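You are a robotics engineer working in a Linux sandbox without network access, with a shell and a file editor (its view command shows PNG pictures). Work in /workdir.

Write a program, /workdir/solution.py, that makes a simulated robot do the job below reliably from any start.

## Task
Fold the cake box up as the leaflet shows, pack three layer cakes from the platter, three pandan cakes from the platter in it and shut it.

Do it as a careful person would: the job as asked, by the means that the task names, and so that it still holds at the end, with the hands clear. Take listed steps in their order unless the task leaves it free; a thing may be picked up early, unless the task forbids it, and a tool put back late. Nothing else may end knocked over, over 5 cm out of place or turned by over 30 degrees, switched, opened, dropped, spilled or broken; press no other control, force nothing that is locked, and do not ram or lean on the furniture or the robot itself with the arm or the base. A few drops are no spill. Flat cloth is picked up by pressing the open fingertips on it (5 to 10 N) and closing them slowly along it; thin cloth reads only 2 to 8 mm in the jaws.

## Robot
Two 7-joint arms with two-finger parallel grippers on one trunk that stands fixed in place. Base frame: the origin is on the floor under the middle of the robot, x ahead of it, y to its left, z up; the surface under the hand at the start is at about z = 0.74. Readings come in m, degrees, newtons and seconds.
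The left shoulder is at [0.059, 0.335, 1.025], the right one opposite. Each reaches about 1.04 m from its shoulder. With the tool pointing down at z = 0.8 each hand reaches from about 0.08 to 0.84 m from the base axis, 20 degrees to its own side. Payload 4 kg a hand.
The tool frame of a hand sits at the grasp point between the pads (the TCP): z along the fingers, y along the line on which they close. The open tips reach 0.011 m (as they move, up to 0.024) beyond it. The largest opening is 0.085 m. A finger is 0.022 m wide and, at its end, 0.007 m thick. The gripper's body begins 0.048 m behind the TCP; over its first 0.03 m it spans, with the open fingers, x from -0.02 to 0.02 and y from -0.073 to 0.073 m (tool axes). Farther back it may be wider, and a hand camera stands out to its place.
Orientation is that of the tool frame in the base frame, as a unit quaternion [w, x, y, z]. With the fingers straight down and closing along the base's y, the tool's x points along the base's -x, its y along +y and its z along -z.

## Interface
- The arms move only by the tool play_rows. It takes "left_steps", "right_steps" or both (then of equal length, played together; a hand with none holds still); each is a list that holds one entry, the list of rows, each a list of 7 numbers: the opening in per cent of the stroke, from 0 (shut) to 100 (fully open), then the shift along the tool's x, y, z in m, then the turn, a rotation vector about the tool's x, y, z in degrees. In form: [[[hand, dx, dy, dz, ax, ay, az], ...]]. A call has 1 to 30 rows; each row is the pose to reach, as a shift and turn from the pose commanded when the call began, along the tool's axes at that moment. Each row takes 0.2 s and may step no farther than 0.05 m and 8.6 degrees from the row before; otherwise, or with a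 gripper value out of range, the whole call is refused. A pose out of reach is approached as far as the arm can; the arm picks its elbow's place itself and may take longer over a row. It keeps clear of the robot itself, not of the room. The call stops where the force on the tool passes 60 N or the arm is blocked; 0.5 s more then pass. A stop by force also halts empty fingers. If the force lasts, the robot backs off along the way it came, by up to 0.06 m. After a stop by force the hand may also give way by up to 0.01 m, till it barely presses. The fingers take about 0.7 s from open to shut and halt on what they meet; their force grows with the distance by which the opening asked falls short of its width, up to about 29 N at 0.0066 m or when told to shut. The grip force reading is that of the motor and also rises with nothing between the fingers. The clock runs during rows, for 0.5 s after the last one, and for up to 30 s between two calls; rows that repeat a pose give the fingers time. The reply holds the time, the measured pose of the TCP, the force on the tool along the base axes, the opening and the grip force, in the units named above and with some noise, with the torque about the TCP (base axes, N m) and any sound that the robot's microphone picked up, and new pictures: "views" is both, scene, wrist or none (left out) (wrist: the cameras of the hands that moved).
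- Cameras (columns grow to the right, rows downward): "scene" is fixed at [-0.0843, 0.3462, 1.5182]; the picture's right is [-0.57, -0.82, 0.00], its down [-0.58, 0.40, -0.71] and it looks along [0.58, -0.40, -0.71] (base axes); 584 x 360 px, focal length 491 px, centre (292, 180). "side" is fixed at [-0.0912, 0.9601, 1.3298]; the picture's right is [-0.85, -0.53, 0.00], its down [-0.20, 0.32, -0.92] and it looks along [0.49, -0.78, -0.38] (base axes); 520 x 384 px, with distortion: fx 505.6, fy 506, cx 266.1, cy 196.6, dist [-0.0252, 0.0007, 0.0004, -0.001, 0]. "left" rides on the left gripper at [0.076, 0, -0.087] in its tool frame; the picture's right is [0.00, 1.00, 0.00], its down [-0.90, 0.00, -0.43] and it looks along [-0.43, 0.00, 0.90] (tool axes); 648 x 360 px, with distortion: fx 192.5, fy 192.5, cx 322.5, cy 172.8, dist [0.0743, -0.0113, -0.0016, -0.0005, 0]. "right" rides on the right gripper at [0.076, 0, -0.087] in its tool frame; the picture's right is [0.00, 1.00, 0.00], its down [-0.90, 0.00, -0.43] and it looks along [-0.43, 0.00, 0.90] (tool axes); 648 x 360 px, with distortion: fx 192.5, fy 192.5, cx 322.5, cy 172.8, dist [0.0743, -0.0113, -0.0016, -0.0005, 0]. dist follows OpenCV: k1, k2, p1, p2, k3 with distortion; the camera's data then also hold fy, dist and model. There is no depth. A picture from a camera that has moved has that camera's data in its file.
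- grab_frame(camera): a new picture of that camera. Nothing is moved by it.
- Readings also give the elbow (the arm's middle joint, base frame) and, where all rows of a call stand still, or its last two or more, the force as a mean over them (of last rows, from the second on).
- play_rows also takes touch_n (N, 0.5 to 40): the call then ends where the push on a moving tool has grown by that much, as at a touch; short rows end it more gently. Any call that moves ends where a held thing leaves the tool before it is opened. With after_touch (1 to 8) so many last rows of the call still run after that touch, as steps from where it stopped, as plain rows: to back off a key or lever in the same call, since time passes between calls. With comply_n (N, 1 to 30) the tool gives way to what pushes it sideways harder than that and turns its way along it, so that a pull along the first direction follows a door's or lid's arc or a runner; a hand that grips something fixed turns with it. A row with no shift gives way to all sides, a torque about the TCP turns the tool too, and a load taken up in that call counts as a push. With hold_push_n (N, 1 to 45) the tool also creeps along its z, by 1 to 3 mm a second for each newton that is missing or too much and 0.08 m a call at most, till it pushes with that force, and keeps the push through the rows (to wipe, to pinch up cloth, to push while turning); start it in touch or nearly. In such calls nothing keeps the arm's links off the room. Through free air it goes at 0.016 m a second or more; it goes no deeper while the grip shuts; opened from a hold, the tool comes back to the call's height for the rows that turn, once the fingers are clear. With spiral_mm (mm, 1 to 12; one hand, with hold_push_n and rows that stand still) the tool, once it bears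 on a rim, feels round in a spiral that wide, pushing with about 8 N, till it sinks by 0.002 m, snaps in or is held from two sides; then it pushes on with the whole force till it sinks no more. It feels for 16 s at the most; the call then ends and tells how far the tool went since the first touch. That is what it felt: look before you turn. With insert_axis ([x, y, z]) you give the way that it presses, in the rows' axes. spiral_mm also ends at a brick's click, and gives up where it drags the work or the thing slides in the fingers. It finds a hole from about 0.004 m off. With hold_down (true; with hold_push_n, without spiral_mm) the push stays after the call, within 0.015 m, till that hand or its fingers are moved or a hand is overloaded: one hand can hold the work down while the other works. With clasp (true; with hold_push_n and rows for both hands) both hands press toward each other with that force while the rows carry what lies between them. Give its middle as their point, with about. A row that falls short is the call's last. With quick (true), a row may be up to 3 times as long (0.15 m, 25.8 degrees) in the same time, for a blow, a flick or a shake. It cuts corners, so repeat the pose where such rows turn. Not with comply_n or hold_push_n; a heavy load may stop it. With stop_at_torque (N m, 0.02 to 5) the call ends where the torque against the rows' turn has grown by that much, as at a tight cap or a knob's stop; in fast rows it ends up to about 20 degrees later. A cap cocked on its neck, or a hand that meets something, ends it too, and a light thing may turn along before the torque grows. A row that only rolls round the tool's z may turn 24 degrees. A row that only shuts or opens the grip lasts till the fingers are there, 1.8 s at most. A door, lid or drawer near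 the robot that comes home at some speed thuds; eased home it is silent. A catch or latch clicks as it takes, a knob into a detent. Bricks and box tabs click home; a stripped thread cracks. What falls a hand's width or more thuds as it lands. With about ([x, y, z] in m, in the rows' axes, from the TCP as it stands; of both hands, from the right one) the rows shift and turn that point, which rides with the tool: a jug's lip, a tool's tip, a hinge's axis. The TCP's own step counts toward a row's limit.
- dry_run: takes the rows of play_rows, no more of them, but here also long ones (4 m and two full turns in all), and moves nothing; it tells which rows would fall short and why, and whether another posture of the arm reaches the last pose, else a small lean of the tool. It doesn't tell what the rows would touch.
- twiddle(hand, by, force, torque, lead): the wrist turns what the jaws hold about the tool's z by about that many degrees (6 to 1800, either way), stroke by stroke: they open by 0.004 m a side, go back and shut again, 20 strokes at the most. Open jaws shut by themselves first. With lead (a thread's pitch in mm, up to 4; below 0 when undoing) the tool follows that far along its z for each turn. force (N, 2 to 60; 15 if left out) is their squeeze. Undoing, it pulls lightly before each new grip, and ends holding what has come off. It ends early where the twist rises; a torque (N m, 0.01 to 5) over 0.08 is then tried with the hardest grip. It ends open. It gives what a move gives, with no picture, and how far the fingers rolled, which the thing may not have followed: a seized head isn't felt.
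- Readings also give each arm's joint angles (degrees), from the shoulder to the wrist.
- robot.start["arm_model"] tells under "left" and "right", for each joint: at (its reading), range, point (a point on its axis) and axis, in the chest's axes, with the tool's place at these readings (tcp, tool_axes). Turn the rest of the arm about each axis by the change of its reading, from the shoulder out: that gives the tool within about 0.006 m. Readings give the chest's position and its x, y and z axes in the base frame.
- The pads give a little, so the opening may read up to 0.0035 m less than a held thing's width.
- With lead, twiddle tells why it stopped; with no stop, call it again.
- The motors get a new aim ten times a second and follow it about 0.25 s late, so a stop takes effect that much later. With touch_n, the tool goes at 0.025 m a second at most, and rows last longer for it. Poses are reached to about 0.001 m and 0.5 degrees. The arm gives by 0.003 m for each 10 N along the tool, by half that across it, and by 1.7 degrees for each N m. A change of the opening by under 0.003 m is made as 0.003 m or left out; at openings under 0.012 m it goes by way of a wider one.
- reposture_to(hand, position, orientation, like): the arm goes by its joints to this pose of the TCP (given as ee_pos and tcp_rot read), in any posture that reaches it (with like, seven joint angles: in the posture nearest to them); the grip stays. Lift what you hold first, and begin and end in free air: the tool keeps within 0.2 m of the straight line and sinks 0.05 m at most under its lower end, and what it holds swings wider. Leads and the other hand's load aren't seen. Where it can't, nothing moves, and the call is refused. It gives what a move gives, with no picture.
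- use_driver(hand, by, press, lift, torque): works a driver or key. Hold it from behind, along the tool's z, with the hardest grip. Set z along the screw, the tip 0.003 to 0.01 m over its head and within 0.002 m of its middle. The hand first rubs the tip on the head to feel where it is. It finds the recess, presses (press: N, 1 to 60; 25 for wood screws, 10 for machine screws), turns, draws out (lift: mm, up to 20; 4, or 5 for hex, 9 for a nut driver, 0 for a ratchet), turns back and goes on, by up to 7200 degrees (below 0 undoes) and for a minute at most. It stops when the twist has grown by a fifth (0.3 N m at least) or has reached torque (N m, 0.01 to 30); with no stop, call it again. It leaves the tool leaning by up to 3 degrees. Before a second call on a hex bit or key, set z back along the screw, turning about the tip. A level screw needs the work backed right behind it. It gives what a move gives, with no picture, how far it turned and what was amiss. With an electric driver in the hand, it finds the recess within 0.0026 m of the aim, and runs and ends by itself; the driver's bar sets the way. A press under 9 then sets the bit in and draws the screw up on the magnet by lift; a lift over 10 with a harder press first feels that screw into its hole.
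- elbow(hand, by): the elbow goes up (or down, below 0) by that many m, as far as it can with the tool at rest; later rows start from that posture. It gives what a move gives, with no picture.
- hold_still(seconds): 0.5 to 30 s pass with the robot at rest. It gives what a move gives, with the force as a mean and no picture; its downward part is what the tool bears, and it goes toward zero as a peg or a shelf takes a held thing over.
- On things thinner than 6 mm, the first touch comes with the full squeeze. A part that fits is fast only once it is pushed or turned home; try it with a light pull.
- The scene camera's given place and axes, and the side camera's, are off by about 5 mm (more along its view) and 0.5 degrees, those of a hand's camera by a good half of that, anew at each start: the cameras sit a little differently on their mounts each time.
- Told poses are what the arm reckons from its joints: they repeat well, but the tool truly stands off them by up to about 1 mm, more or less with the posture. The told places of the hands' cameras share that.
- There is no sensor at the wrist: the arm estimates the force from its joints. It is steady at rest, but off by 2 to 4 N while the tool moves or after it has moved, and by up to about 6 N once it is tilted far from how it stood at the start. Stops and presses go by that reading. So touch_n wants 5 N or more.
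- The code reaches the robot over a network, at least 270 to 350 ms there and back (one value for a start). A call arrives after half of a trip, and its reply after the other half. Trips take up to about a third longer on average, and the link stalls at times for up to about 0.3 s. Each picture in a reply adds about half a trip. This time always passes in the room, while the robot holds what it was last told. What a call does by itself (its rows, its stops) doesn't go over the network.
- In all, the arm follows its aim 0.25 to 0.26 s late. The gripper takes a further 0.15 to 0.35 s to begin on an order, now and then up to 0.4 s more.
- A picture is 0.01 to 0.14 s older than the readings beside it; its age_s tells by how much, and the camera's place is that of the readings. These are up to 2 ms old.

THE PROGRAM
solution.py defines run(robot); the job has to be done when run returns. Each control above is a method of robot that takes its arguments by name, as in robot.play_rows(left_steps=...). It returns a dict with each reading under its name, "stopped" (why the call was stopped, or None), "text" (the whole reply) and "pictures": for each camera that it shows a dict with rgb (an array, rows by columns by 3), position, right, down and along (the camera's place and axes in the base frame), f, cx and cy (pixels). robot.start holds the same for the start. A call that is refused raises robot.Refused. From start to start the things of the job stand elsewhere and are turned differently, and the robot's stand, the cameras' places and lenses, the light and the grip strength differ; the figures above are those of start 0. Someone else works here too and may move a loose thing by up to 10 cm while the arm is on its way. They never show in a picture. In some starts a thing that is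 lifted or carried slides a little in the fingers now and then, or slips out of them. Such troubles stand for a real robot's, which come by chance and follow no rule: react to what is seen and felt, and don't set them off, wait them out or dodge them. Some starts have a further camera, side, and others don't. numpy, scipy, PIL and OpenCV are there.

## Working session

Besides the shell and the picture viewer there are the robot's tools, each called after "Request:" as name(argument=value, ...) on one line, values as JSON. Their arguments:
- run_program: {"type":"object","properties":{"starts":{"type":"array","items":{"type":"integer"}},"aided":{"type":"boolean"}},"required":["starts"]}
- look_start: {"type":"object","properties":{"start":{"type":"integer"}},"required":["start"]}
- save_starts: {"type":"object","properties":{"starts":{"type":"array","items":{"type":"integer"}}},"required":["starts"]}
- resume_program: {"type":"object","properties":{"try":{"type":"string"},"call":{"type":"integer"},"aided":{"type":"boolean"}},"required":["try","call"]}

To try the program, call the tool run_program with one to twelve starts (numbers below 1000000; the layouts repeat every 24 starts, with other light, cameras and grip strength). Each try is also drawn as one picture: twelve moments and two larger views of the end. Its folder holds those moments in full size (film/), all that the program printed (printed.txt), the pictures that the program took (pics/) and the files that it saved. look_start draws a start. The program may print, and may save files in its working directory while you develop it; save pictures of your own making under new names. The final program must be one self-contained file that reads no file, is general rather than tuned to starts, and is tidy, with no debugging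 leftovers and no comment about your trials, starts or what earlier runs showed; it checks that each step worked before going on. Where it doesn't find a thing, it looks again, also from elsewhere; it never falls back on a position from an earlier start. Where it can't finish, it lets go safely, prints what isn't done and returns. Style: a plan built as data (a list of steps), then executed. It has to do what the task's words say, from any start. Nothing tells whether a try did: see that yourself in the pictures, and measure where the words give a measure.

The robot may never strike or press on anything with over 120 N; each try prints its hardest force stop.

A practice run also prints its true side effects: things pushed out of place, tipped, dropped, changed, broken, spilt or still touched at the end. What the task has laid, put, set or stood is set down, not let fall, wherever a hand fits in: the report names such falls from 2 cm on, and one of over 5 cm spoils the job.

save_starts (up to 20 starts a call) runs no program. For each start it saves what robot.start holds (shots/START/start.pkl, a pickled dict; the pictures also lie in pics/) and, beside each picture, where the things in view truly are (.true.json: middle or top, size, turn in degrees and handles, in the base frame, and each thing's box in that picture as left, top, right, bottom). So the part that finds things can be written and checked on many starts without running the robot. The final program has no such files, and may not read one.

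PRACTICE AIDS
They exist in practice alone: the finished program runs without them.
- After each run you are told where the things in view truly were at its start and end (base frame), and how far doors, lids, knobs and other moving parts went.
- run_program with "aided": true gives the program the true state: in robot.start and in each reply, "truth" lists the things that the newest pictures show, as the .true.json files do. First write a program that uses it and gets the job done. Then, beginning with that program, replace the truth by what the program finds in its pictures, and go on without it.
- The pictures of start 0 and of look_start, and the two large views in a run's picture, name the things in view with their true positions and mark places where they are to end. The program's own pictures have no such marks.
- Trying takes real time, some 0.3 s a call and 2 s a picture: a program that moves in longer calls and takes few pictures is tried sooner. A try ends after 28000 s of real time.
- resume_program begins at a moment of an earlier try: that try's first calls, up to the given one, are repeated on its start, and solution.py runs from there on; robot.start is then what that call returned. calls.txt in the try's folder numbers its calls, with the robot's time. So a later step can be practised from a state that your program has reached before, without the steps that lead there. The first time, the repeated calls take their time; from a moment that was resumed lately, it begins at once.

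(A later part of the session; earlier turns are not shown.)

```bash
cd /workdir; cat src/d_plan.py; cat src/z_dev.py
```

```text
# ---------------------------------------------------------------- the job

PLATTER_SIZE = (150, 240)


class Job:
    """What is known of the things on the table, and the moves that all steps share."""

    def __init__(self, robot):
        self.arms = Arms(robot)
        self.eyes = Eyes(robot)
        self.box = None
        self.angles = {}
        self.platter = None
        self.cakes = []

    def survey(self):
        """Find the blank and the platter, and calibrate the hands' cameras on the blank."""
        arms, eyes = self.arms, self.eyes

        def lookouts(y):
            return {'right': Frame(0.45, y - 0.2, 180).pose((0, 0, 300)), 'left': Frame(0.45, y + 0.17, 180).pose((0, 0, 300))}
        for hand, pose in lookouts(0).items():
            arms.unwind(hand, pose)
        for y in (0, -0.1, 0.15):
            arms.travel(**lookouts(y))
            views = eyes.views()
            if eyes.find_blank(views, Frame(0.46, y - 0.15, 180)):
                break
        else:
            raise Trouble('the blank is not in sight')
        self.box = eyes.box()
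        arms.travel(left=within_reach('left', self.box.pose((-25, -150, 235), cam=(-1, 0))),
                    right=within_reach('right', self.box.pose((0, 200, 235), cam=(0, -1))))
        views += eyes.views()
        self.park()
        views += eyes.views()
        eyes.calibrate(views)
        self.box, self.angles = eyes.box(), eyes.angles()
        self.find_platter([view for view in views if view.hand == 'left'])

    def find_platter(self, views):
        """The platter lies under the six cakes, lengthwise along their rows."""
        for view in chain(views, self.views_of_cakes()):
            seen, self.cakes = sorted(self.cakes + self.eyes.cake_finder(view).cakes(), key=lambda c: -c.fit), []
            for cake in seen:
                if sum(c.kind == cake.kind for c in self.cakes) < 3 and all(c.at.off(cake.at)[0] > 25 for c in self.cakes):
                    self.cakes.append(cake)
            places = np.array([c.at.origin[:2] for c in self.cakes])
            if len(places) == len(SEATS) and view not in views[:-1] and np.abs(places - places.mean(0)).max() < 0.14:
                x, y = np.linalg.svd(places - places.mean(0))[2][0]
                self.platter = Frame(*places.mean(0), np.degrees(np.arctan2(y, x)) - 90)
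                return
        raise Trouble('not all of the cakes are in sight')

    def views_of_cakes(self):
        """Look down on the cakes from one side after another."""
        known = [self.platter] if self.platter else [c.at for c in self.cakes] or [Frame(0.5, 0.15, 0)]
        over = Frame(*np.median([(at.x, at.y) for at in known], 0), 180)
        for z in (200, 130):
            for cam in ((1, 0), (0, 1), (-1, 0)):
                self.arms.travel(left=within_reach('left', over.pose((0, 0, z), cam=cam)))
                yield self.eyes.view('left')

    def clear_y(self, x, half_width):
        """The least y of the platter within a strip of the table."""
        rim = contour(self.platter, *PLATTER_SIZE)
        return rim[np.abs(rim[:, 0] - x) < half_width, 1].min(initial=np.inf)

    def flat_place(self):
        x, y = FLAT_PLACE
        return Frame(x, min(y, self.clear_y(x, 0.05) - 0.228, self.clear_y(x, 0.16) - 0.2), 180)

    def tray_place(self, x):
        return Frame(x, min(0.0, self.clear_y(x, 0.11) - 0.093), 180)

    def let_go(self):
        """Open the jaws that hold card."""
        for hand, aim in self.arms.aim.items():
            width = self.arms.measured(hand).width
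            if width > 2.5 and self.arms.grip(hand) > 8:
                self.arms.go(**{hand: aim._replace(width=min(width + 25, STROKE))})

    def lift_hands(self):
        self.arms.go(**{h: raised(aim, max(0, 130 - (aim.p[2] - TABLE) * 1000)) for h, aim in self.arms.aim.items()})

    def park(self, aside=0, z=235):
        """Lift both hands off the work and take them to where they see the whole box."""
        arms = self.arms
        self.lift_hands()
        arms.travel(left=within_reach('left', self.box.pose((25 + aside, -150, z), cam=(1, 0))),
                    right=within_reach('right', self.box.pose((-25 - aside, 185, z), cam=(-1, 0))))
        arms.tidy_elbows()
        arms.settle(*filter(arms.astray, HANDS))

    def look(self, panels=()):
        """Find the box, the folds of these panels and the cakes, from further places if need be."""
        for aside, z, reach in ((0, 235, 112), (50, 290, 176), (-70, 290, 176)):
            self.park(aside, z)
            views = self.eyes.views()
            if self.eyes.find_box(views, self.box, panels, reach):
                self.box, self.angles = self.eyes.box(), self.eyes.angles()
                self.note_cakes(views[0])
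                return
        raise Trouble('the box is not in sight')

    def approach(self, poses):
        """Take the hands to poses(box) and return the box once it is seen to lie there still."""
        goals = poses(self.box)
        self.arms.travel(**goals)
        self.check_box(goals)
        return self.box

    def check_box(self, hands):
        if self.eyes.box_has_moved(self.eyes.views(hands), self.box):
            raise Trouble('the box has been moved')

    def pinch(self, pose):
        """Shut the left hand on the finished front wall."""
        self.arms.go(feel=True, left=pose)
        self.arms.go(left=[pose._replace(width=0)] * 4)
        if not 7 < self.arms.measured('left').width < 12.5:
            self.arms.go(left=[pose] * 4)
            raise Trouble('the front wall is not between the jaws')

    def near_box(self, cake, margin):
        return (np.abs(self.box.local(cake.at.origin)[:2]) < np.add((90, 76), margin)).all()

    def on_platter(self, cake):
        return (np.abs(self.platter.local(cake.at.origin)[:2]) < np.divide(PLATTER_SIZE, 2)).all()

    def sits_at(self, seat, cake):
        return cake.kind == seat.kind and np.hypot(*(self.box.local(cake.at.origin)[:2] - (seat.x, seat.y))) < 12

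    def packed(self, cake):
        return any(self.sits_at(seat, cake) for seat in SEATS)

    def taken(self, seat):
        return any(self.sits_at(seat, cake) for cake in self.cakes)

    def note_cakes(self, view):
        """Give the cakes that a view shows; those that are packed or hidden in it are remembered too."""
        finder = self.eyes.cake_finder(view)
        seen = [c for c in finder.cakes() if c.fit > SURE_CAKE_FIT or self.on_platter(c) or self.near_box(c, 0)]
        self.cakes = seen + [old for old in self.cakes if (self.packed(old) or not finder.shows(old))
                             and all(old.at.off(c.at)[0] > 25 for c in seen)]
        return seen

    def loose(self, cakes, kind):
        return [c for c in cakes if c.kind == kind and not self.packed(c)]

    def loose_cake(self, kind):
        """The next cake to pack: one that lies astray in the box, else the nearest that the fingers have room at."""
        views = self.views_of_cakes()
        while not self.loose(self.cakes, kind):
            view = next(views, None)
            if view is None:
                raise Trouble(f'no {kind} cake is in sight')
            self.note_cakes(view)
        return min(self.loose(self.cakes, kind), key=lambda c: (
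            not self.near_box(c, 0), -min(20, grip_place(c, self.obstacles(c))[1]), c.at.off(self.box)[0]))

    def cake_near(self, cake):
        """The same cake in a new picture, or the next one of its kind."""
        self.cakes.remove(cake)
        loose = self.loose(self.note_cakes(self.eyes.view('left')), cake.kind)
        if not loose:
            raise Trouble(f'the {cake.kind} cake is gone')
        return min(loose, key=lambda c: c.at.off(cake.at)[0])

    def obstacles(self, cake):
        """Points on the outlines of the tray and of all other cakes."""
        return np.vstack([contour(self.box, 180, 140), contour(self.box, 186, 156)]
                         + [contour(c.at, *CAKE_SIZE[c.kind][:2], c.kind == 'pandan') for c in self.cakes if c is not cake])

    def holds(self, kind, place):
        return self.eyes.cake_finder(self.eyes.view('left'), CARRYING_HEIGHT - 9).held(kind, place)


# ---------------------------------------------------------------- the plan

def lies_at(place, slack, job):
    distance, angle = job.box.off(place(job))
    return distance < 9 * slack and angle < 3 * slack


def stands(panel, least, job):
    return job.angles[panel] >= least


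def front_locked(job):
    return job.angles['front wall'] > 82 and job.angles['inner wall'] > (145 if job.arms.clicks >= 2 else 170)


def lid_down(least, job):
    return job.angles['back wall'] > 80 and job.angles['back wall'] + job.angles['lid'] > least


# A step is worked at till done(job) holds. Before each attempt the step that it needs is seen to,
# and after each attempt the folds of its panels are measured.
Step = namedtuple('Step', 'name act done panels tries needs', defaults=((), 3, None))


def blank_step(slack):
    return Step('lay the blank ready', slide_blank, partial(lies_at, Job.flat_place, slack), tries=5)


def tray_step(x, slack):
    return Step('move the tray', partial(slide_tray, x), partial(lies_at, lambda job: job.tray_place(x), slack))


def raise_step(edge):
    return Step(f'raise the {edge.panel}', partial(raise_edge, edge), partial(stands, edge.panel, 15), (edge.panel,), 4)


def fold_step(edge, least):
    children = [panel.name for panel in PANELS if panel.parent == edge.panel]
    return Step(f'fold the {edge.panel}', partial(fold_edge, edge), partial(stands, edge.panel, least), (edge.panel, *children))


def ear_step(side, end):
    panel = f"{'right' if side > 0 else 'left'} {'back' if end > 0 else 'front'} ear"
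    return Step(f'fold the {panel} in', partial(fold_ear, side, end), partial(stands, panel, 78), (panel,))


def cake_step(number, seat):
    return Step(f'pack {seat.kind} cake {number}', partial(pack_cake, seat), partial(Job.taken, seat=seat), tries=5)


def stage(placing, *steps):
    """Steps for which the box is first put in a place, and put back if it strays far from it."""
    return [placing(slack=1)] + [step._replace(needs=placing(slack=4)) for step in steps]


TUCK_STEP = Step('swing the lid over and tuck its flap in', tuck_lid, partial(lid_down, 165), ('lid',))
PLAN = [
    *stage(blank_step,
           raise_step(RIGHT_SIDE), fold_step(RIGHT_SIDE, 75),
           raise_step(LEFT_SIDE), fold_step(LEFT_SIDE, 75),
           ear_step(1, 1), ear_step(-1, 1), ear_step(1, -1), ear_step(-1, -1),
           raise_step(INNER_WALL),
           Step('roll the wall top', roll_front, partial(stands, 'inner wall', 75), ('inner wall',)),
           raise_step(FRONT_WALL),
           Step('lock the front wall', lock_front, front_locked, ('rolled wall', 'right side', 'left side'))),
    *stage(partial(tray_step, NEAR_WING_X),
           raise_step(RIGHT_WING), fold_step(RIGHT_WING, 82)),
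    *stage(partial(tray_step, LID_WORK_X),
           raise_step(LEFT_WING), fold_step(LEFT_WING, 82),
           raise_step(FLAP), fold_step(FLAP, 52),
           Step('lift the lid', lift_lid, partial(stands, 'back wall', 27), ('back wall',)),
           *[cake_step(n % 3 + 1, seat) for n, seat in enumerate(SEATS)],
           TUCK_STEP),
    Step('press the lid home', press_lid, partial(lid_down, 177), ('lid',), needs=TUCK_STEP),
]


def carry_out(step, job):
    """Work at a step until it is seen to be done."""
    for attempt in range(step.tries):
        if step.done(job):
            return True
        if step.needs and not carry_out(step.needs, job):
            return False
        try:
            step.act(job, attempt)
        except Trouble as trouble:
            print(f'{step.name}: {trouble}')
            job.let_go()
        job.look(step.panels)
    return step.done(job)


def run(robot):
    job, left = Job(robot), list(PLAN)
    try:
        job.survey()
        while left and carry_out(left[0], job):
            left.pop(0)
    except Trouble as trouble:
        print(trouble)
        with suppress(Trouble):
            job.let_go()
            job.lift_hands()
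    if left:
        print('Not done:', '; '.join(step.name for step in left))

# ======== development only
import sys,pickle,os
SHORT={'front wall':'FW','wall top':'TOP','inner wall':'IW','right side':'RS','left side':'LS','right front ear':'RFE','left front ear':'LFE','right back ear':'RBE','left back ear':'LBE','back wall':'BW','lid':'LID','right wing':'RW','left wing':'LW','flap':'FL'}
_N={'right lid wing':'right wing','left lid wing':'left wing','lid flap':'flap'}
class Spy:
    def __init__(s,robot):
        s.r=robot; s.start=robot.start; s.Refused=getattr(robot,'Refused',Exception); s.n=0; s.A={}; s.job=None; s.f=open('log.txt','w'); s.T={}; s.pics=[]; s.step=''; s.P={}; s.states=[]
        if 'arm_model' not in s.start: s.start=dict(s.start,arm_model=MODEL0)
    def say(s,*a): print(*a,file=s.f,flush=True)
    def __getattr__(s,name):
        def call(**k):
            r=getattr(s.r,name)(**k); s.n+=1
            fr=sys._getframe(1)
            while fr.f_back and (isinstance(fr.f_locals.get('self'),(Arms,Eyes)) or fr.f_code.co_name[0]=='<'): fr=fr.f_back
            A={}
            for t in r.get('truth') or []:
                if 'now' in t: A[SHORT[_N.get(t['name'][9:],t['name'][9:])]]=t['now']
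                if t['name']=='cake box': s.T['box']=t
            for i,t in enumerate(t for t in r.get('truth') or [] if 'now' not in t and 'inside' not in t['name'] and t['name']!='cake box'):
                old=s.P.setdefault(t['name'],[]); c=np.array(t['centre'])
                if old and len(old)>=(3 if t['name'].endswith(' cake') else 1) and min(np.linalg.norm(c-o) for o in old)>0.006:
                    if 'lid' not in s.step.replace('lift the lid','') and not(t['name'].endswith(' cake') and fr.f_code.co_name in('pack_cake','holds','check_box','set_down') and np.linalg.norm(c-r.get('left_ee_pos',c))<0.04): s.say(s.n,'MOVED',t['name'],c,'tilt',t['tilt'])
                if not old or min(np.linalg.norm(c-o) for o in old)>0.006: old.append(c)
            ch=' '.join(f'{n}={v:.0f}' for n,v in A.items() if abs(v-s.A.get(n,0))>1.2); s.A.update({n:v for n,v in A.items() if abs(v-s.A.get(n,0))>1.2}); s.T.update(A)
            B=s.job.box if s.job and s.job.box else Frame(0,0,0); b=s.T.get('box'); o=''
            if b and name!='grab_frame': o='(%.0f %.0f %.0f %.0f t%d)'%(*B.local(b['centre']),wrap(b['yaw']-B.yaw),b['tilt'])
            F=' '.join(h[0]+','.join('%.0f'%v for v in np.array(r[h+'_wrist_force'])@B.R) for h in HANDS if h+'_wrist_force' in r and np.linalg.norm(r[h+'_wrist_force'])>4.5)
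            for t in r.get('truth') or []:
                if t['name'].endswith(' cake') and fr.f_code.co_name in('pack_cake','grasp','set_down') and np.hypot(*(np.array(t['centre'])-r['left_ee_pos'])[:2])<0.025: F+=' cake%s t%d'%(np.round((np.array(t['centre'])-r['left_ee_pos'])*1000),t['tilt'])
            if fr.f_code.co_name in('pack_cake','grasp','set_down'): F+=' w%.1f g%.1f'%(r['left_width']*1000,r['left_gripper_force'])
            snd=[l for l in r['text'].split('\n') if 'heard' in l or 'short' in l]
            if name!='grab_frame':
                pickle.dump((s.n,{k:v for k,v in r.items() if k!='pictures'}),open('log.pkl','ab'))
                if fr.f_code.co_name not in('park','lift_hands') or ch or F or snd or r['stopped'] or name!='play_rows': s.say(s.n,f'{fr.f_code.co_name}:{fr.f_lineno}'+('' if name=='play_rows' else ' '+name),ch,o,F,*snd,r['stopped'] or '')
            else:
                cam=k['camera']; p=dict(r['pictures'][cam]); p['rgb']=cv2.imencode('.png',p['rgb'])[1]
                pickle.dump(dict(n=s.n,cam=cam,pic=p,step=getattr(s,'step',''),who=fr.f_code.co_name,truth=r.get('truth'),all=dict(s.T),state=s.job.eyes.state.copy(),box=s.job.box and (s.job.box.x,s.job.box.y,s.job.box.yaw),aim=dict((h,tuple(a)) for h,a in s.job.arms.aim.items())),open('views.pkl','ab'))
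                if ch: s.say(s.n,'  ',ch)
            return r
        return call
_run=run; _carry=carry_out; _Job=Job; SPY=None
class Job(_Job):
    def __init__(s,robot): _Job.__init__(s,robot); SPY.job=s
    def survey(s):
        if FROM:
            s.eyes.state=np.array(STATE); s.box,s.angles=s.eyes.box(),s.eyes.angles(); s.platter=Frame(*PLATTER); return s.look()
        _Job.survey(s); SPY.say('survey',np.round(s.eyes.state,2).tolist(),(s.platter.x,s.platter.y,s.platter.yaw),[(c.kind[0],round(c.fit,2)) for c in s.cakes])
    def look(s,panels=()):
        old=s.box; _Job.look(s,panels); T=SPY.T; o=''
        if 'box' in T:
            e=[*s.box.local(T['box']['centre'])[:2],wrap(T['box']['yaw']-s.box.yaw)]
            if max(map(abs,e[:2]))>3.2 or abs(e[2])>1.3: o+=' ERR %.1f %.1f %.1f'%tuple(e)
            for n in (k for p in panels for k in ways_to_stand(p)):
                t=T.get(SHORT[n],0)+(n=='inner wall')*T.get('TOP',0)
                if n not in('wall top','back wall') and abs(t-s.angles[n])>9: o+=' ERR %s %.0f true %.0f'%(n,s.angles[n],t)
        SPY.say(SPY.n,'look q%.2f'%QUAL[-1],'shift %.0f %.1f'%old.off(s.box),o,' '.join('%s%.0f,%.0f:%.2f'%(c.kind[0],*s.box.local(c.at.origin)[:2],c.fit) for c in s.cakes) if 'pack' in SPY.step else '')
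        SPY.states.append((SPY.n,s.eyes.state.copy())); pickle.dump(SPY.states,open('states.pkl','wb'))
    def cake_near(s,cake):
        c=_Job.cake_near(s,cake); SPY.say(SPY.n,'cake moved by %.1f'%c.at.off(cake.at)[0],'fit %.2f'%c.fit,'room %.0f'%grip_place(c,s.obstacles(c))[1]); return c
QUAL=[]; _quality=quality
def quality(views,state): QUAL.append(_quality(views,state)); return QUAL[-1]
def carry_out(step,job):
    if step not in PLAN and step.done(job): return True
    SPY.step=step.name; SPY.say('##',step.name)
    def act(job,attempt,f=step.act): SPY.say(SPY.n,'TRY',attempt); return f(job,attempt)
    ok=_carry(step._replace(act=act),job); SPY.say('   ->',ok,'%.3f %.3f %.1f'%(job.box.x,job.box.y,job.box.yaw%360),' '.join(f'{SHORT[n]}={v:.0f}' for n,v in job.angles.items() if abs(v)>2),'elb',np.round(job.arms.reply['right_elbow'],2)); return ok
def run(robot):
    global SPY,PLAN
    SPY=Spy(robot); names=[s.name for s in PLAN]
    PLAN=PLAN[names.index(FROM) if FROM else 0:names.index(UPTO)+1 if UPTO else None]
    try: _run(SPY)
    except Trouble as e: print('TROUBLE',e)
MODEL0={'left': {'at': [-5.81, 19.54, -24.33, 84.35, 8.13, 77.94, 160.97], 'range': [[-175.0, 175.0], [-126.0, 126.0], [-175.0, 175.0], [2.0, 145.0], [-175.0, 175.0], [-117.0, 117.0], [-175.0, 175.0]], 'point': [[0.06, 0.33, -0.1284], [0.0595, 0.3353, 0.0], [0.1288, 0.3488, 0.1983], [0.197, 0.3499, 0.3974], [0.3878, 0.2776, 0.3544], [0.4856, 0.2437, 0.3321], [0.4853, 0.2437, 0.1646]], 'axis': [[0.0, 0.0, -1.0], [-0.1012, 0.9949, 0.0], [0.3328, 0.0339, 0.9424], [0.2941, 0.9458, -0.1378], [0.9244, -0.3181, -0.2106], [0.3255, 0.9455, 0.0004], [-0.0014, 0.001, -1.0]], 'slides': [False, False, False, False, False, False, False], 'tcp': [0.4851, 0.2438, 0.0226], 'tool_axes': [[-1.0, -0.0006, 0.0014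], [-0.0006, 1.0, 0.001], [-0.0014, 0.001, -1.0]]}, 'right': {'at': [-1.26, 19.53, -39.86, 81.61, 12.49, 83.22, 141.71], 'range': [[-175.0, 175.0], [-126.0, 126.0], [-175.0, 175.0], [2.0, 145.0], [-175.0, 175.0], [-117.0, 117.0], [-175.0, 175.0]], 'point': [[0.06, -0.33, -0.1284], [0.0599, -0.3354, 0.0], [0.1301, -0.3433, 0.1983], [0.1966, -0.3399, 0.3979], [0.3551, -0.2063, 0.375], [0.4374, -0.1408, 0.3627], [0.4376, -0.1405, 0.1953]], 'axis': [[0.0, 0.0, 1.0], [0.022, 0.9998, 0.0], [-0.3342, 0.0074, -0.9425], [-0.587, 0.7807, 0.2143], [-0.7783, -0.6171, 0.1163], [-0.6213, 0.7836, -0.0005], [-0.0017, -0.0006, 1.0]], 'slides': [False, False, False, False, False, False, False], 'tcp': [0.4378, -0.1404, 0.0532], 'tool_axes': [[-1.0, -0.0021, -0.0017], [-0.0021, 1.0, 0.0006], [0.0017, 0.0006, -1.0]]}}
```

```bash
cd /workdir; cat src/a_base.py; cat src/b_cakes.py
```

```text
"""Fold the cake box, pack three layer cakes and three pandan cakes into it and shut it.

Poses on the box are given in its own frame, in mm: the origin lies on the table under the middle of
the floor, x points to the right side wall, y to the lid and z up.
"""
import re
from collections import namedtuple
from contextlib import suppress
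from functools import partial
from itertools import chain

import cv2
import numpy as np
from scipy.spatial.transform import Rotation

HANDS = ('left', 'right')
TABLE = 0.74
STROKE = 85.0


class Trouble(Exception):
    """A step could not be carried through."""


# ---------------------------------------------------------------- geometry

def cos(degrees):
    return np.cos(np.radians(degrees))


def sin(degrees):
    return np.sin(np.radians(degrees))


def wrap(degrees, period=360):
    return (degrees + period / 2) % period - period / 2


def unit(v):
    v = np.asarray(v, float)
    return v / np.linalg.norm(v)


def turn(axis, degrees):
    return Rotation.from_rotvec(unit(axis) * degrees, degrees=True).as_matrix()


def tool_axes(lean, cam):
    """Tool pointing down, its body leaning by (x, y) degrees and its camera on the side cam."""
    z = -unit([*np.tan(np.radians(lean)), 1])
    x = np.array([*cam, 0.0])
    x = unit(x - z * (x @ z))
    return np.stack([x, np.cross(z, x), z], 1)


def tip_reach(width):
    """How far the fingertips reach beyond the TCP (m) at this opening (mm)."""
    return np.sqrt(0.05715 ** 2 - (width / 2000 - 0.0049) ** 2) - 0.0326 + 0.0006 * width / STROKE


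Pose = namedtuple('Pose', 'p R width push', defaults=(None,))


class Frame:
    """A place and heading on the table."""

    def __init__(self, x, y, yaw):
        self.x, self.y, self.yaw = x, y, yaw
        self.origin = np.array([x, y, TABLE])
        self.R = turn((0, 0, 1), yaw)

    def point(self, mm):
        return self.origin + np.asarray(mm, float) @ self.R.T / 1000

    def local(self, point):
        return (np.asarray(point) - self.origin) @ self.R * 1000

    def off(self, other):
        """Distance (mm) and turn (degrees) to another frame."""
        return np.linalg.norm(self.origin - other.origin) * 1000, abs(wrap(self.yaw - other.yaw))

    def pose(self, point, lean=(0, 0), cam=(1, 0), width=0, spot=(0, 0), push=None):
        """Pose that puts the spot (tool x, y) of the fingertips on point and pushes there (N)."""
        R = self.R @ tool_axes(lean, cam)
        p = self.point(point) - R @ [spot[0] / 1000, spot[1] / 1000, tip_reach(width)]
        return Pose(p, R, width, None if push is None else self.R @ np.asarray(push, float))

    def poke(self, point, toward, lean, cam, push=None):
        """Pose that puts the corner of the shut fingers that is foremost along toward on point."""
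        corners = np.array([(a * u, b * v, w) for u, v, w in ((11, 7, 0), (8, 13.5, -5.5))
                            for a in (1, -1) for b in (1, -1)]) @ tool_axes(lean, cam).T
        reach = corners @ np.asarray(toward, float)
        corner = corners[reach > reach.max() - 0.3].mean(0)
        return self.pose(np.asarray(point) - corner, lean, cam, push=push)


def raised(pose, mm):
    return Pose(pose.p + [0, 0, mm / 1000], pose.R, pose.width)


# ---------------------------------------------------------------- arms

JOINT_STIFFNESS = np.array([940.0] * 4 + [350.0] * 3)
GREATEST_OFFSET, GREATEST_HOLD_OFFSET = 0.028, 0.034
TWIST_MIDDLE = {'left': -90, 'right': 60}
EASY_POSTURE = {'left': [0, 22, -28, 84, 10, 78, 150], 'right': [-8, 22, -35, 84, 12, 80, 148]}
SHOULDER = {'left': np.array([0.059, 0.335, 1.025]), 'right': np.array([0.059, -0.335, 1.025])}


def stretch(hand, pose):
    """Distance from the shoulder to the wrist; the arm spans 0.26 to 0.72 m."""
    return np.linalg.norm(pose.p - 0.31 * pose.R[:, 2] - SHOULDER[hand])


def within_reach(hand, pose):
    """The pose, drawn toward the shoulder if the arm would be at full stretch."""
    inward = unit((SHOULDER[hand] - pose.p) * (1, 1, 0))
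    while stretch(hand, pose) > 0.69:
        pose = pose._replace(p=pose.p + 0.005 * inward)
    return pose


def swing_twist(hand, R):
    """An orientation as its lean and its turn about the vertical, within the wrist's range."""
    axis = np.cross([0, 0, 1], -R[:, 2])
    size = np.linalg.norm(axis)
    swing = axis / max(size, 1e-9) * np.degrees(np.arctan2(size, -R[2, 2]))
    x = Rotation.from_rotvec(-swing, degrees=True).apply(R[:, 0])
    twist = np.degrees(np.arctan2(x[1], x[0]))
    return np.array([swing[0], swing[1], TWIST_MIDDLE[hand] + wrap(twist - TWIST_MIDDLE[hand])])


def from_swing_twist(a):
    swing = Rotation.from_rotvec([a[0], a[1], 0], degrees=True).as_matrix()
    return swing @ turn((0, 0, 1), a[2]) @ np.diag([1.0, -1, -1])


def hand_balls(pose):
    """Balls (centres, radii) that cover a gripper, its camera and the wrist."""
    half, tip = pose.width / 2, tip_reach(pose.width) * 1000
    balls = [(0, 0, -85, 38), (0, 0, -125, 42), (0, 0, -170, 47), (0, 0, -220, 47), (0, 0, -270, 50),
             (0, 0, -310, 60), (-46, 0, -88, 24), (78, 0, -95, 27)]
    for s in (1, -1):
        balls += [(0, s * (half + 5), tip - 9, 11), (0, s * (half + 5), tip - 27, 11),
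                  (0, s * (half + 18), tip - 48, 17), (0, s * (50 + half / 5), -62, 17)]
    balls = np.array(balls) / 1000
    return pose.p + balls[:, :3] @ pose.R.T, balls[:, 3]


def hand_gap(left, right):
    (a, ra), (b, rb) = hand_balls(left), hand_balls(right)
    return (np.linalg.norm(a[:, None] - b[None], axis=2) - ra[:, None] - rb[None]).min()


class Arms:
    """Moves the hands through poses in the base frame."""

    def __init__(self, robot):
        self.robot = robot
        self.reply = robot.start
        self.model = robot.start['arm_model']
        self.aim = {h: self.measured(h) for h in HANDS}
        self.clicks = 0

    def measured(self, hand):
        w, x, y, z = self.reply[hand + '_tcp_rot']
        return Pose(np.array(self.reply[hand + '_ee_pos'], float), Rotation.from_quat([x, y, z, w]).as_matrix(),
                    min(self.reply[hand + '_width'] * 1000, STROKE))

    def tip(self, hand):
        pose = self.measured(hand)
        return pose.p + pose.R[:, 2] * tip_reach(pose.width)

    def force(self, hand):
        return np.array(self.reply[hand + '_wrist_force'], float)

    def give(self, hand, force, R):
        """Shift and turn by which the arm yields when its fingertips exert this force."""
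        model = self.model[hand]
        change = np.radians(np.array(self.reply[hand + '_joint angles']) - model['at'])
        Q, t, points, axes = np.eye(3), np.zeros(3), [], []
        for axis, point, angle in zip(np.array(model['axis']), np.array(model['point']), change):
            points.append(Q @ point + t)
            axes.append(Q @ axis)
            step = Rotation.from_rotvec(axis * angle).as_matrix()
            t, Q = t + Q @ (point - step @ point), Q @ step
        J = np.vstack([np.cross(axes, Q @ model['tcp'] + t - np.array(points)).T, np.array(axes).T])
        yielded = J @ (J.T @ np.r_[force, np.cross(R[:, 2] * 0.02, force)] / JOINT_STIFFNESS)
        yielded[:3] += R[:, 2] * (R[:, 2] @ force) * 0.0003
        return yielded

    def command(self, hand, pose):
        """The pose to ask for, so that the arm stands at pose while it exerts pose.push."""
        if pose.push is None:
            return pose
        d = self.give(hand, pose.push, pose.R)
        d *= min(1, GREATEST_OFFSET / max(np.linalg.norm(d[:3]), 1e-9))
        return Pose(pose.p + d[:3], Rotation.from_rotvec(d[3:]).as_matrix() @ pose.R, pose.width)

    def path(self, ways, step, spin):
        """Both hands' poses row by row, along their lists of waypoints."""
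        at, rows = dict(self.aim), []
        for k in range(max(map(len, ways.values()))):
            to = {h: way[min(k, len(way) - 1)] for h, way in ways.items()}
            ends = {h: (swing_twist(h, at[h].R), swing_twist(h, to[h].R)) for h in to}
            count = max(max(np.linalg.norm(to[h].p - at[h].p) * 1000 / step,
                            (np.linalg.norm((b - a)[:2]) + abs(b - a)[2]) / spin) for h, (a, b) in ends.items())
            count = max(1, int(np.ceil(count - 1e-6)))
            for s in np.arange(1, count + 1) / count:
                rows.append({**at, **{h: Pose(at[h].p + (to[h].p - at[h].p) * s, from_swing_twist(a + (b - a) * s),
                                              to[h].width) for h, (a, b) in ends.items()}})
            at.update(to)
        return rows

    def rows(self, hand, poses):
        aim = self.aim[hand]
        return [[[float(v) for v in (pose.width / STROKE * 100, *(aim.R.T @ (pose.p - aim.p)),
                                     *Rotation.from_matrix(aim.R.T @ pose.R).as_rotvec(degrees=True))]
                 for pose in poses]]

    def go(self, step=45, spin=8, feel=False, **ways):
        """Move one hand or both through waypoints, by at most step (mm) and spin (degrees) a row.

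        With feel, the move is one that should meet nothing, and it ends at a touch.
        """
        ways = {h: [self.command(h, w) for w in (way if isinstance(way, list) else [way])] for h, way in ways.items()}
        rows = self.path(ways, step, spin)
        if min(hand_gap(**row) for row in rows) < min(0, hand_gap(**self.aim)) - 0.010:
            raise Trouble('the hands would touch')
        while rows:
            count = 1
            while count < min(30, len(rows)) and all(np.trace(self.aim[h].R.T @ rows[count][h].R) > -0.7 for h in ways):
                count += 1
            steps = {h + '_steps': self.rows(h, [row[h] for row in rows[:count]]) for h in ways}
            self.reply = self.robot.play_rows(**steps, **({'touch_n': 12} if feel else {}))
            self.clicks += str(self.reply.get('heard')).count('click')
            self.aim.update(rows[count - 1])
            why = self.reply['stopped']
            if why:
                self.settle(*HANDS)
                if 'left the tool' not in why:
                    raise Trouble(why)
                row = re.search(r'row (\d+)', why)
                rest = rows[(int(row.group(1)) if row else count) - 1:]
                rows, count = self.path({h: [r[h] for r in rest] for h in HANDS}, step, spin), 0
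                ways = dict.fromkeys(HANDS)
            rows = rows[count:]
        for h in ways:
            short = re.search(h + r' hand out of reach.*short by ([\d.]+) m', self.reply['text'])
            if short and float(short.group(1)) > 0.012 or \
                    np.linalg.norm(self.measured(h).p - self.aim[h].p) > GREATEST_OFFSET + 0.008:
                self.settle(h)
                raise Trouble(f'the {h} hand fell short')

    def travel(self, **goals):
        """Go through free air, one hand after the other where they would come close otherwise."""
        routes = [{h: [goal] for h, goal in goals.items()}]
        routes += [{h: [goal if h == first else self.aim[h], goal] for h, goal in goals.items()} for first in goals]
        gaps = [min(min(hand_gap(**row) for row in self.path(route, 45, 8)), 0.02) for route in routes]
        self.go(**routes[int(np.argmax(gaps))])

    def bear(self, hand, force, rise=0, keep=False):
        """Push with force under the robot's own force control, rising by so many mm meanwhile."""
        aim = self.aim[hand]
        shift = self.give(hand, force, aim.R)[:3]
        share = min(1, GREATEST_HOLD_OFFSET / np.linalg.norm(shift))
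        force, shift = force * share, shift * share
        poses = [aim] * 7 + [raised(aim, mm) for mm in np.arange(2, rise + 1, 2)]
        self.reply = self.robot.play_rows(**{hand + '_steps': self.rows(hand, poses)}, hold_down=keep,
                                          hold_push_n=float(force @ unit(shift)),
                                          insert_axis=[float(v) for v in aim.R.T @ unit(shift)])
        self.aim[hand] = aim._replace(p=self.measured(hand).p + shift)
        if self.reply['stopped']:
            self.settle(hand)
            raise Trouble(self.reply['stopped'])

    def settle(self, *hands):
        """Take the poses in which unloaded hands stand as their aims."""
        for hand in hands:
            self.aim[hand] = self.measured(hand)._replace(width=self.aim[hand].width)

    def astray(self, hand):
        aim, pose = self.aim[hand], self.measured(hand)
        return np.linalg.norm(pose.p - aim.p) > 0.0025 or np.trace(aim.R.T @ pose.R) < 1 + 2 * cos(0.9)

    def grip(self, hand):
        return self.reply[hand + '_gripper_force']

    def unwind(self, hand, pose):
        """Go to a pose in free air, in the posture from which the arm reaches all of the work."""
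        x, y, z, w = Rotation.from_matrix(pose.R).as_quat()
        try:
            self.reply = self.robot.reposture_to(hand=hand, position=[float(v) for v in pose.p],
                                                 orientation=[float(v) for v in (w, x, y, z)], like=EASY_POSTURE[hand])
        except self.robot.Refused as refusal:
            raise Trouble(str(refusal))
        self.aim[hand] = self.measured(hand)

    def tidy_elbows(self):
        """Raise an elbow that has swung out toward the room."""
        for hand in HANDS:
            if abs(self.reply[hand + '_elbow'][1]) > 0.5 and self.reply[hand + '_elbow'][2] < 1.36:
                self.reply = self.robot.elbow(hand=hand, by=0.3)


# ---------------------------------------------------------------- the cakes as the cameras see them

CAKE_SIZE = {'layer': (42, 30, 22), 'pandan': (40, 40, 21)}
PLATTER_FLOOR = 4
LEAST_CAKE_FIT, SURE_CAKE_FIT = 0.3, 0.62

Cake = namedtuple('Cake', 'kind at fit')


def grid(*axes):
    return np.stack(np.meshgrid(*axes, indexing='ij'), -1).reshape(-1, len(axes))


def ring(radius, count):
    angles = np.arange(count) * 360 / count
    return radius * np.stack([cos(angles), sin(angles)], 1)


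def contour(at, length, width, rounded=False):
    """Points round a thing on the table."""
    points = ring(1, 120)
    if not rounded:
        points /= np.abs(points).max(1, keepdims=True)
    return at.point(np.c_[points * (length / 2, width / 2), np.zeros(len(points))])


class CakeFinder:
    """Finds cakes that stand foot mm above the table; a place is an x, y (mm) and a yaw."""

    def __init__(self, view, mount, foot=PLATTER_FLOOR):
        self.view, self.mount, self.foot = view, mount, foot
        red, green, blue = np.log(cv2.GaussianBlur(view.rgb, (0, 0), 0.8)).transpose(2, 0, 1)
        self.colours = np.dstack([red - green, red, green - blue, view.open]).astype('f4')
        self.usual = np.median(self.colours[view.open > 0], axis=0)

    def colour(self, xy, height):
        """Redness, brightness, yellowness and whether the view is open, at a height above the cakes' feet."""
        z = np.broadcast_to(TABLE * 1000 + self.foot + height, xy.shape[:-1])
        pixels = self.view.project(np.float32(np.concatenate([xy, z[..., None]], -1)), self.mount)
        return np.moveaxis(self.view.sample(self.colours, pixels), -1, 0)

    def layer(self, places):
        """How well a red block with a bright top fits each of the places."""
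        length, width, height = CAKE_SIZE['layer']
        sides = [(s * length / 2 + 1j * y, s) for s in (1, -1) for y in (-10, -3, 3, 10)] \
            + [(x + 1j * s * width / 2, 1j * s) for s in (1, -1) for x in (-16, -8, 0, 8, 16)]
        rim, out = (np.outer(np.exp(1j * np.radians(places[:, 2])), a)[..., None].view(float) for a in np.array(sides).T)
        rim = rim + places[:, None, :2]
        side = ((self.view.eye[:2] - rim) * out).sum(-1) / (self.view.eye[2] - TABLE * 1000 - self.foot) * height
        inner, outer = (self.colour(rim + k * out, np.where(side > 0, 0, height)) for k in (-2, 2))
        top, beside = (self.colour(rim + k * out, height) for k in (-2, 2))
        outline = np.tanh((inner[0] - outer[0]) / 0.3) * inner[3] * outer[3]
        brink = np.clip(side / 8, 0, 0.5) * np.tanh((top[1] - beside[1]) / 0.4) * top[3] * beside[3]
        dark = np.clip((top[1].max(1, keepdims=True) - top[1] - 0.3) / 0.3, 0, 1) * top[3]
        return (outline + brink - dark).mean(1)

    def pandan(self, places):
        """How well a green leaf on a plain, bright disc fits each of the places."""
        height = CAKE_SIZE['pandan'][2]
        leaf = self.colour(places[:, None, :2] + np.vstack([ring(1.5, 6), ring(4, 8), ring(6.5, 8)]), height)
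        disc = self.colour(places[:, None, :2] + np.vstack([ring(12.5, 12), ring(16, 14)]), height)
        (least_red, least_light), (most_red, most_light) = np.percentile(disc[:2], (12, 88), axis=2)
        plain = np.clip(2 - (most_light - least_light) / 0.25, 0, 1) * np.clip(2 - (most_red - least_red) / 0.08, 0, 1)
        bright = np.clip(2 + (least_light - self.usual[1]) / 0.2, 0, 1) * np.clip(2 + (least_red - self.usual[0]) / 0.1, 0, 1)
        return 5 * (disc[0].mean(1) - leaf[0].mean(1)) * plain * bright

    def find(self, kind, middle=(480, 50), reach=330):
        """The cakes of a kind within reach (mm) of middle (x, y), the best fits first."""
        score, steps = getattr(self, kind), np.arange(-reach, reach + 1, 3.0)
        xy = middle + grid(steps, steps).reshape(len(steps), -1, 2)
        redness, _, _, seen = self.colour(xy, CAKE_SIZE[kind][2])
        redness = (redness - self.usual[0]) * (seen > 0.9)
        xy = xy[cv2.blur(np.minimum(redness, 0.3), (13, 13)) > 0.07 if kind == 'layer' else redness < -0.08]
        yaws = np.arange(0, 180, 12) if kind == 'layer' else [0]
        places = np.c_[np.repeat(xy, len(yaws), 0), np.tile(yaws, len(xy))]
        scores = np.concatenate([score(places[k:k + 5000]) for k in range(0, len(places), 5000)] + [[]])
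        near, found = np.arange(-3, 3.1, 0.75), []
        while len(scores) and scores.max() > LEAST_CAKE_FIT and len(found) < 18:
            best = places[scores.argmax()] + grid(near, near, near * 2.5 if kind == 'layer' else [0])
            fine = score(best)
            place = np.average(best, 0, np.exp((fine - fine.max()) / 0.01))
            found.append(Cake(kind, Frame(*place[:2] / 1000, place[2]), fine.max()))
            apart = (places[:, :2] - place[:2]) @ turn((0, 0, 1), place[2])[:2, :2]
            scores[(np.abs(apart) < (36, 29)).all(1)] = 0
        return found

    def cakes(self):
        return [cake for kind in CAKE_SIZE for cake in self.find(kind)]

    def shows(self, cake):
        """Whether the view of a cake's place is open."""
        return self.colour(cake.at.origin[:2] * 1000 + ring(26, 16), np.tile((0, 22), 8))[3].min() > 0.5

    def held(self, kind, at):
        """Whether the top of a cake, in the hand's shade, fills the place."""
        spots = at.point(grid(np.arange(-14, 15, 2), np.arange(-8, 9, 2), [0]))[:, :2] * 1000
        least, low, usual = np.percentile(self.colour(spots, CAKE_SIZE[kind][2])[0], (4, 25, 60))
        return low - self.usual[0] > 0.12 if kind == 'layer' else usual - least > 0.15
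```

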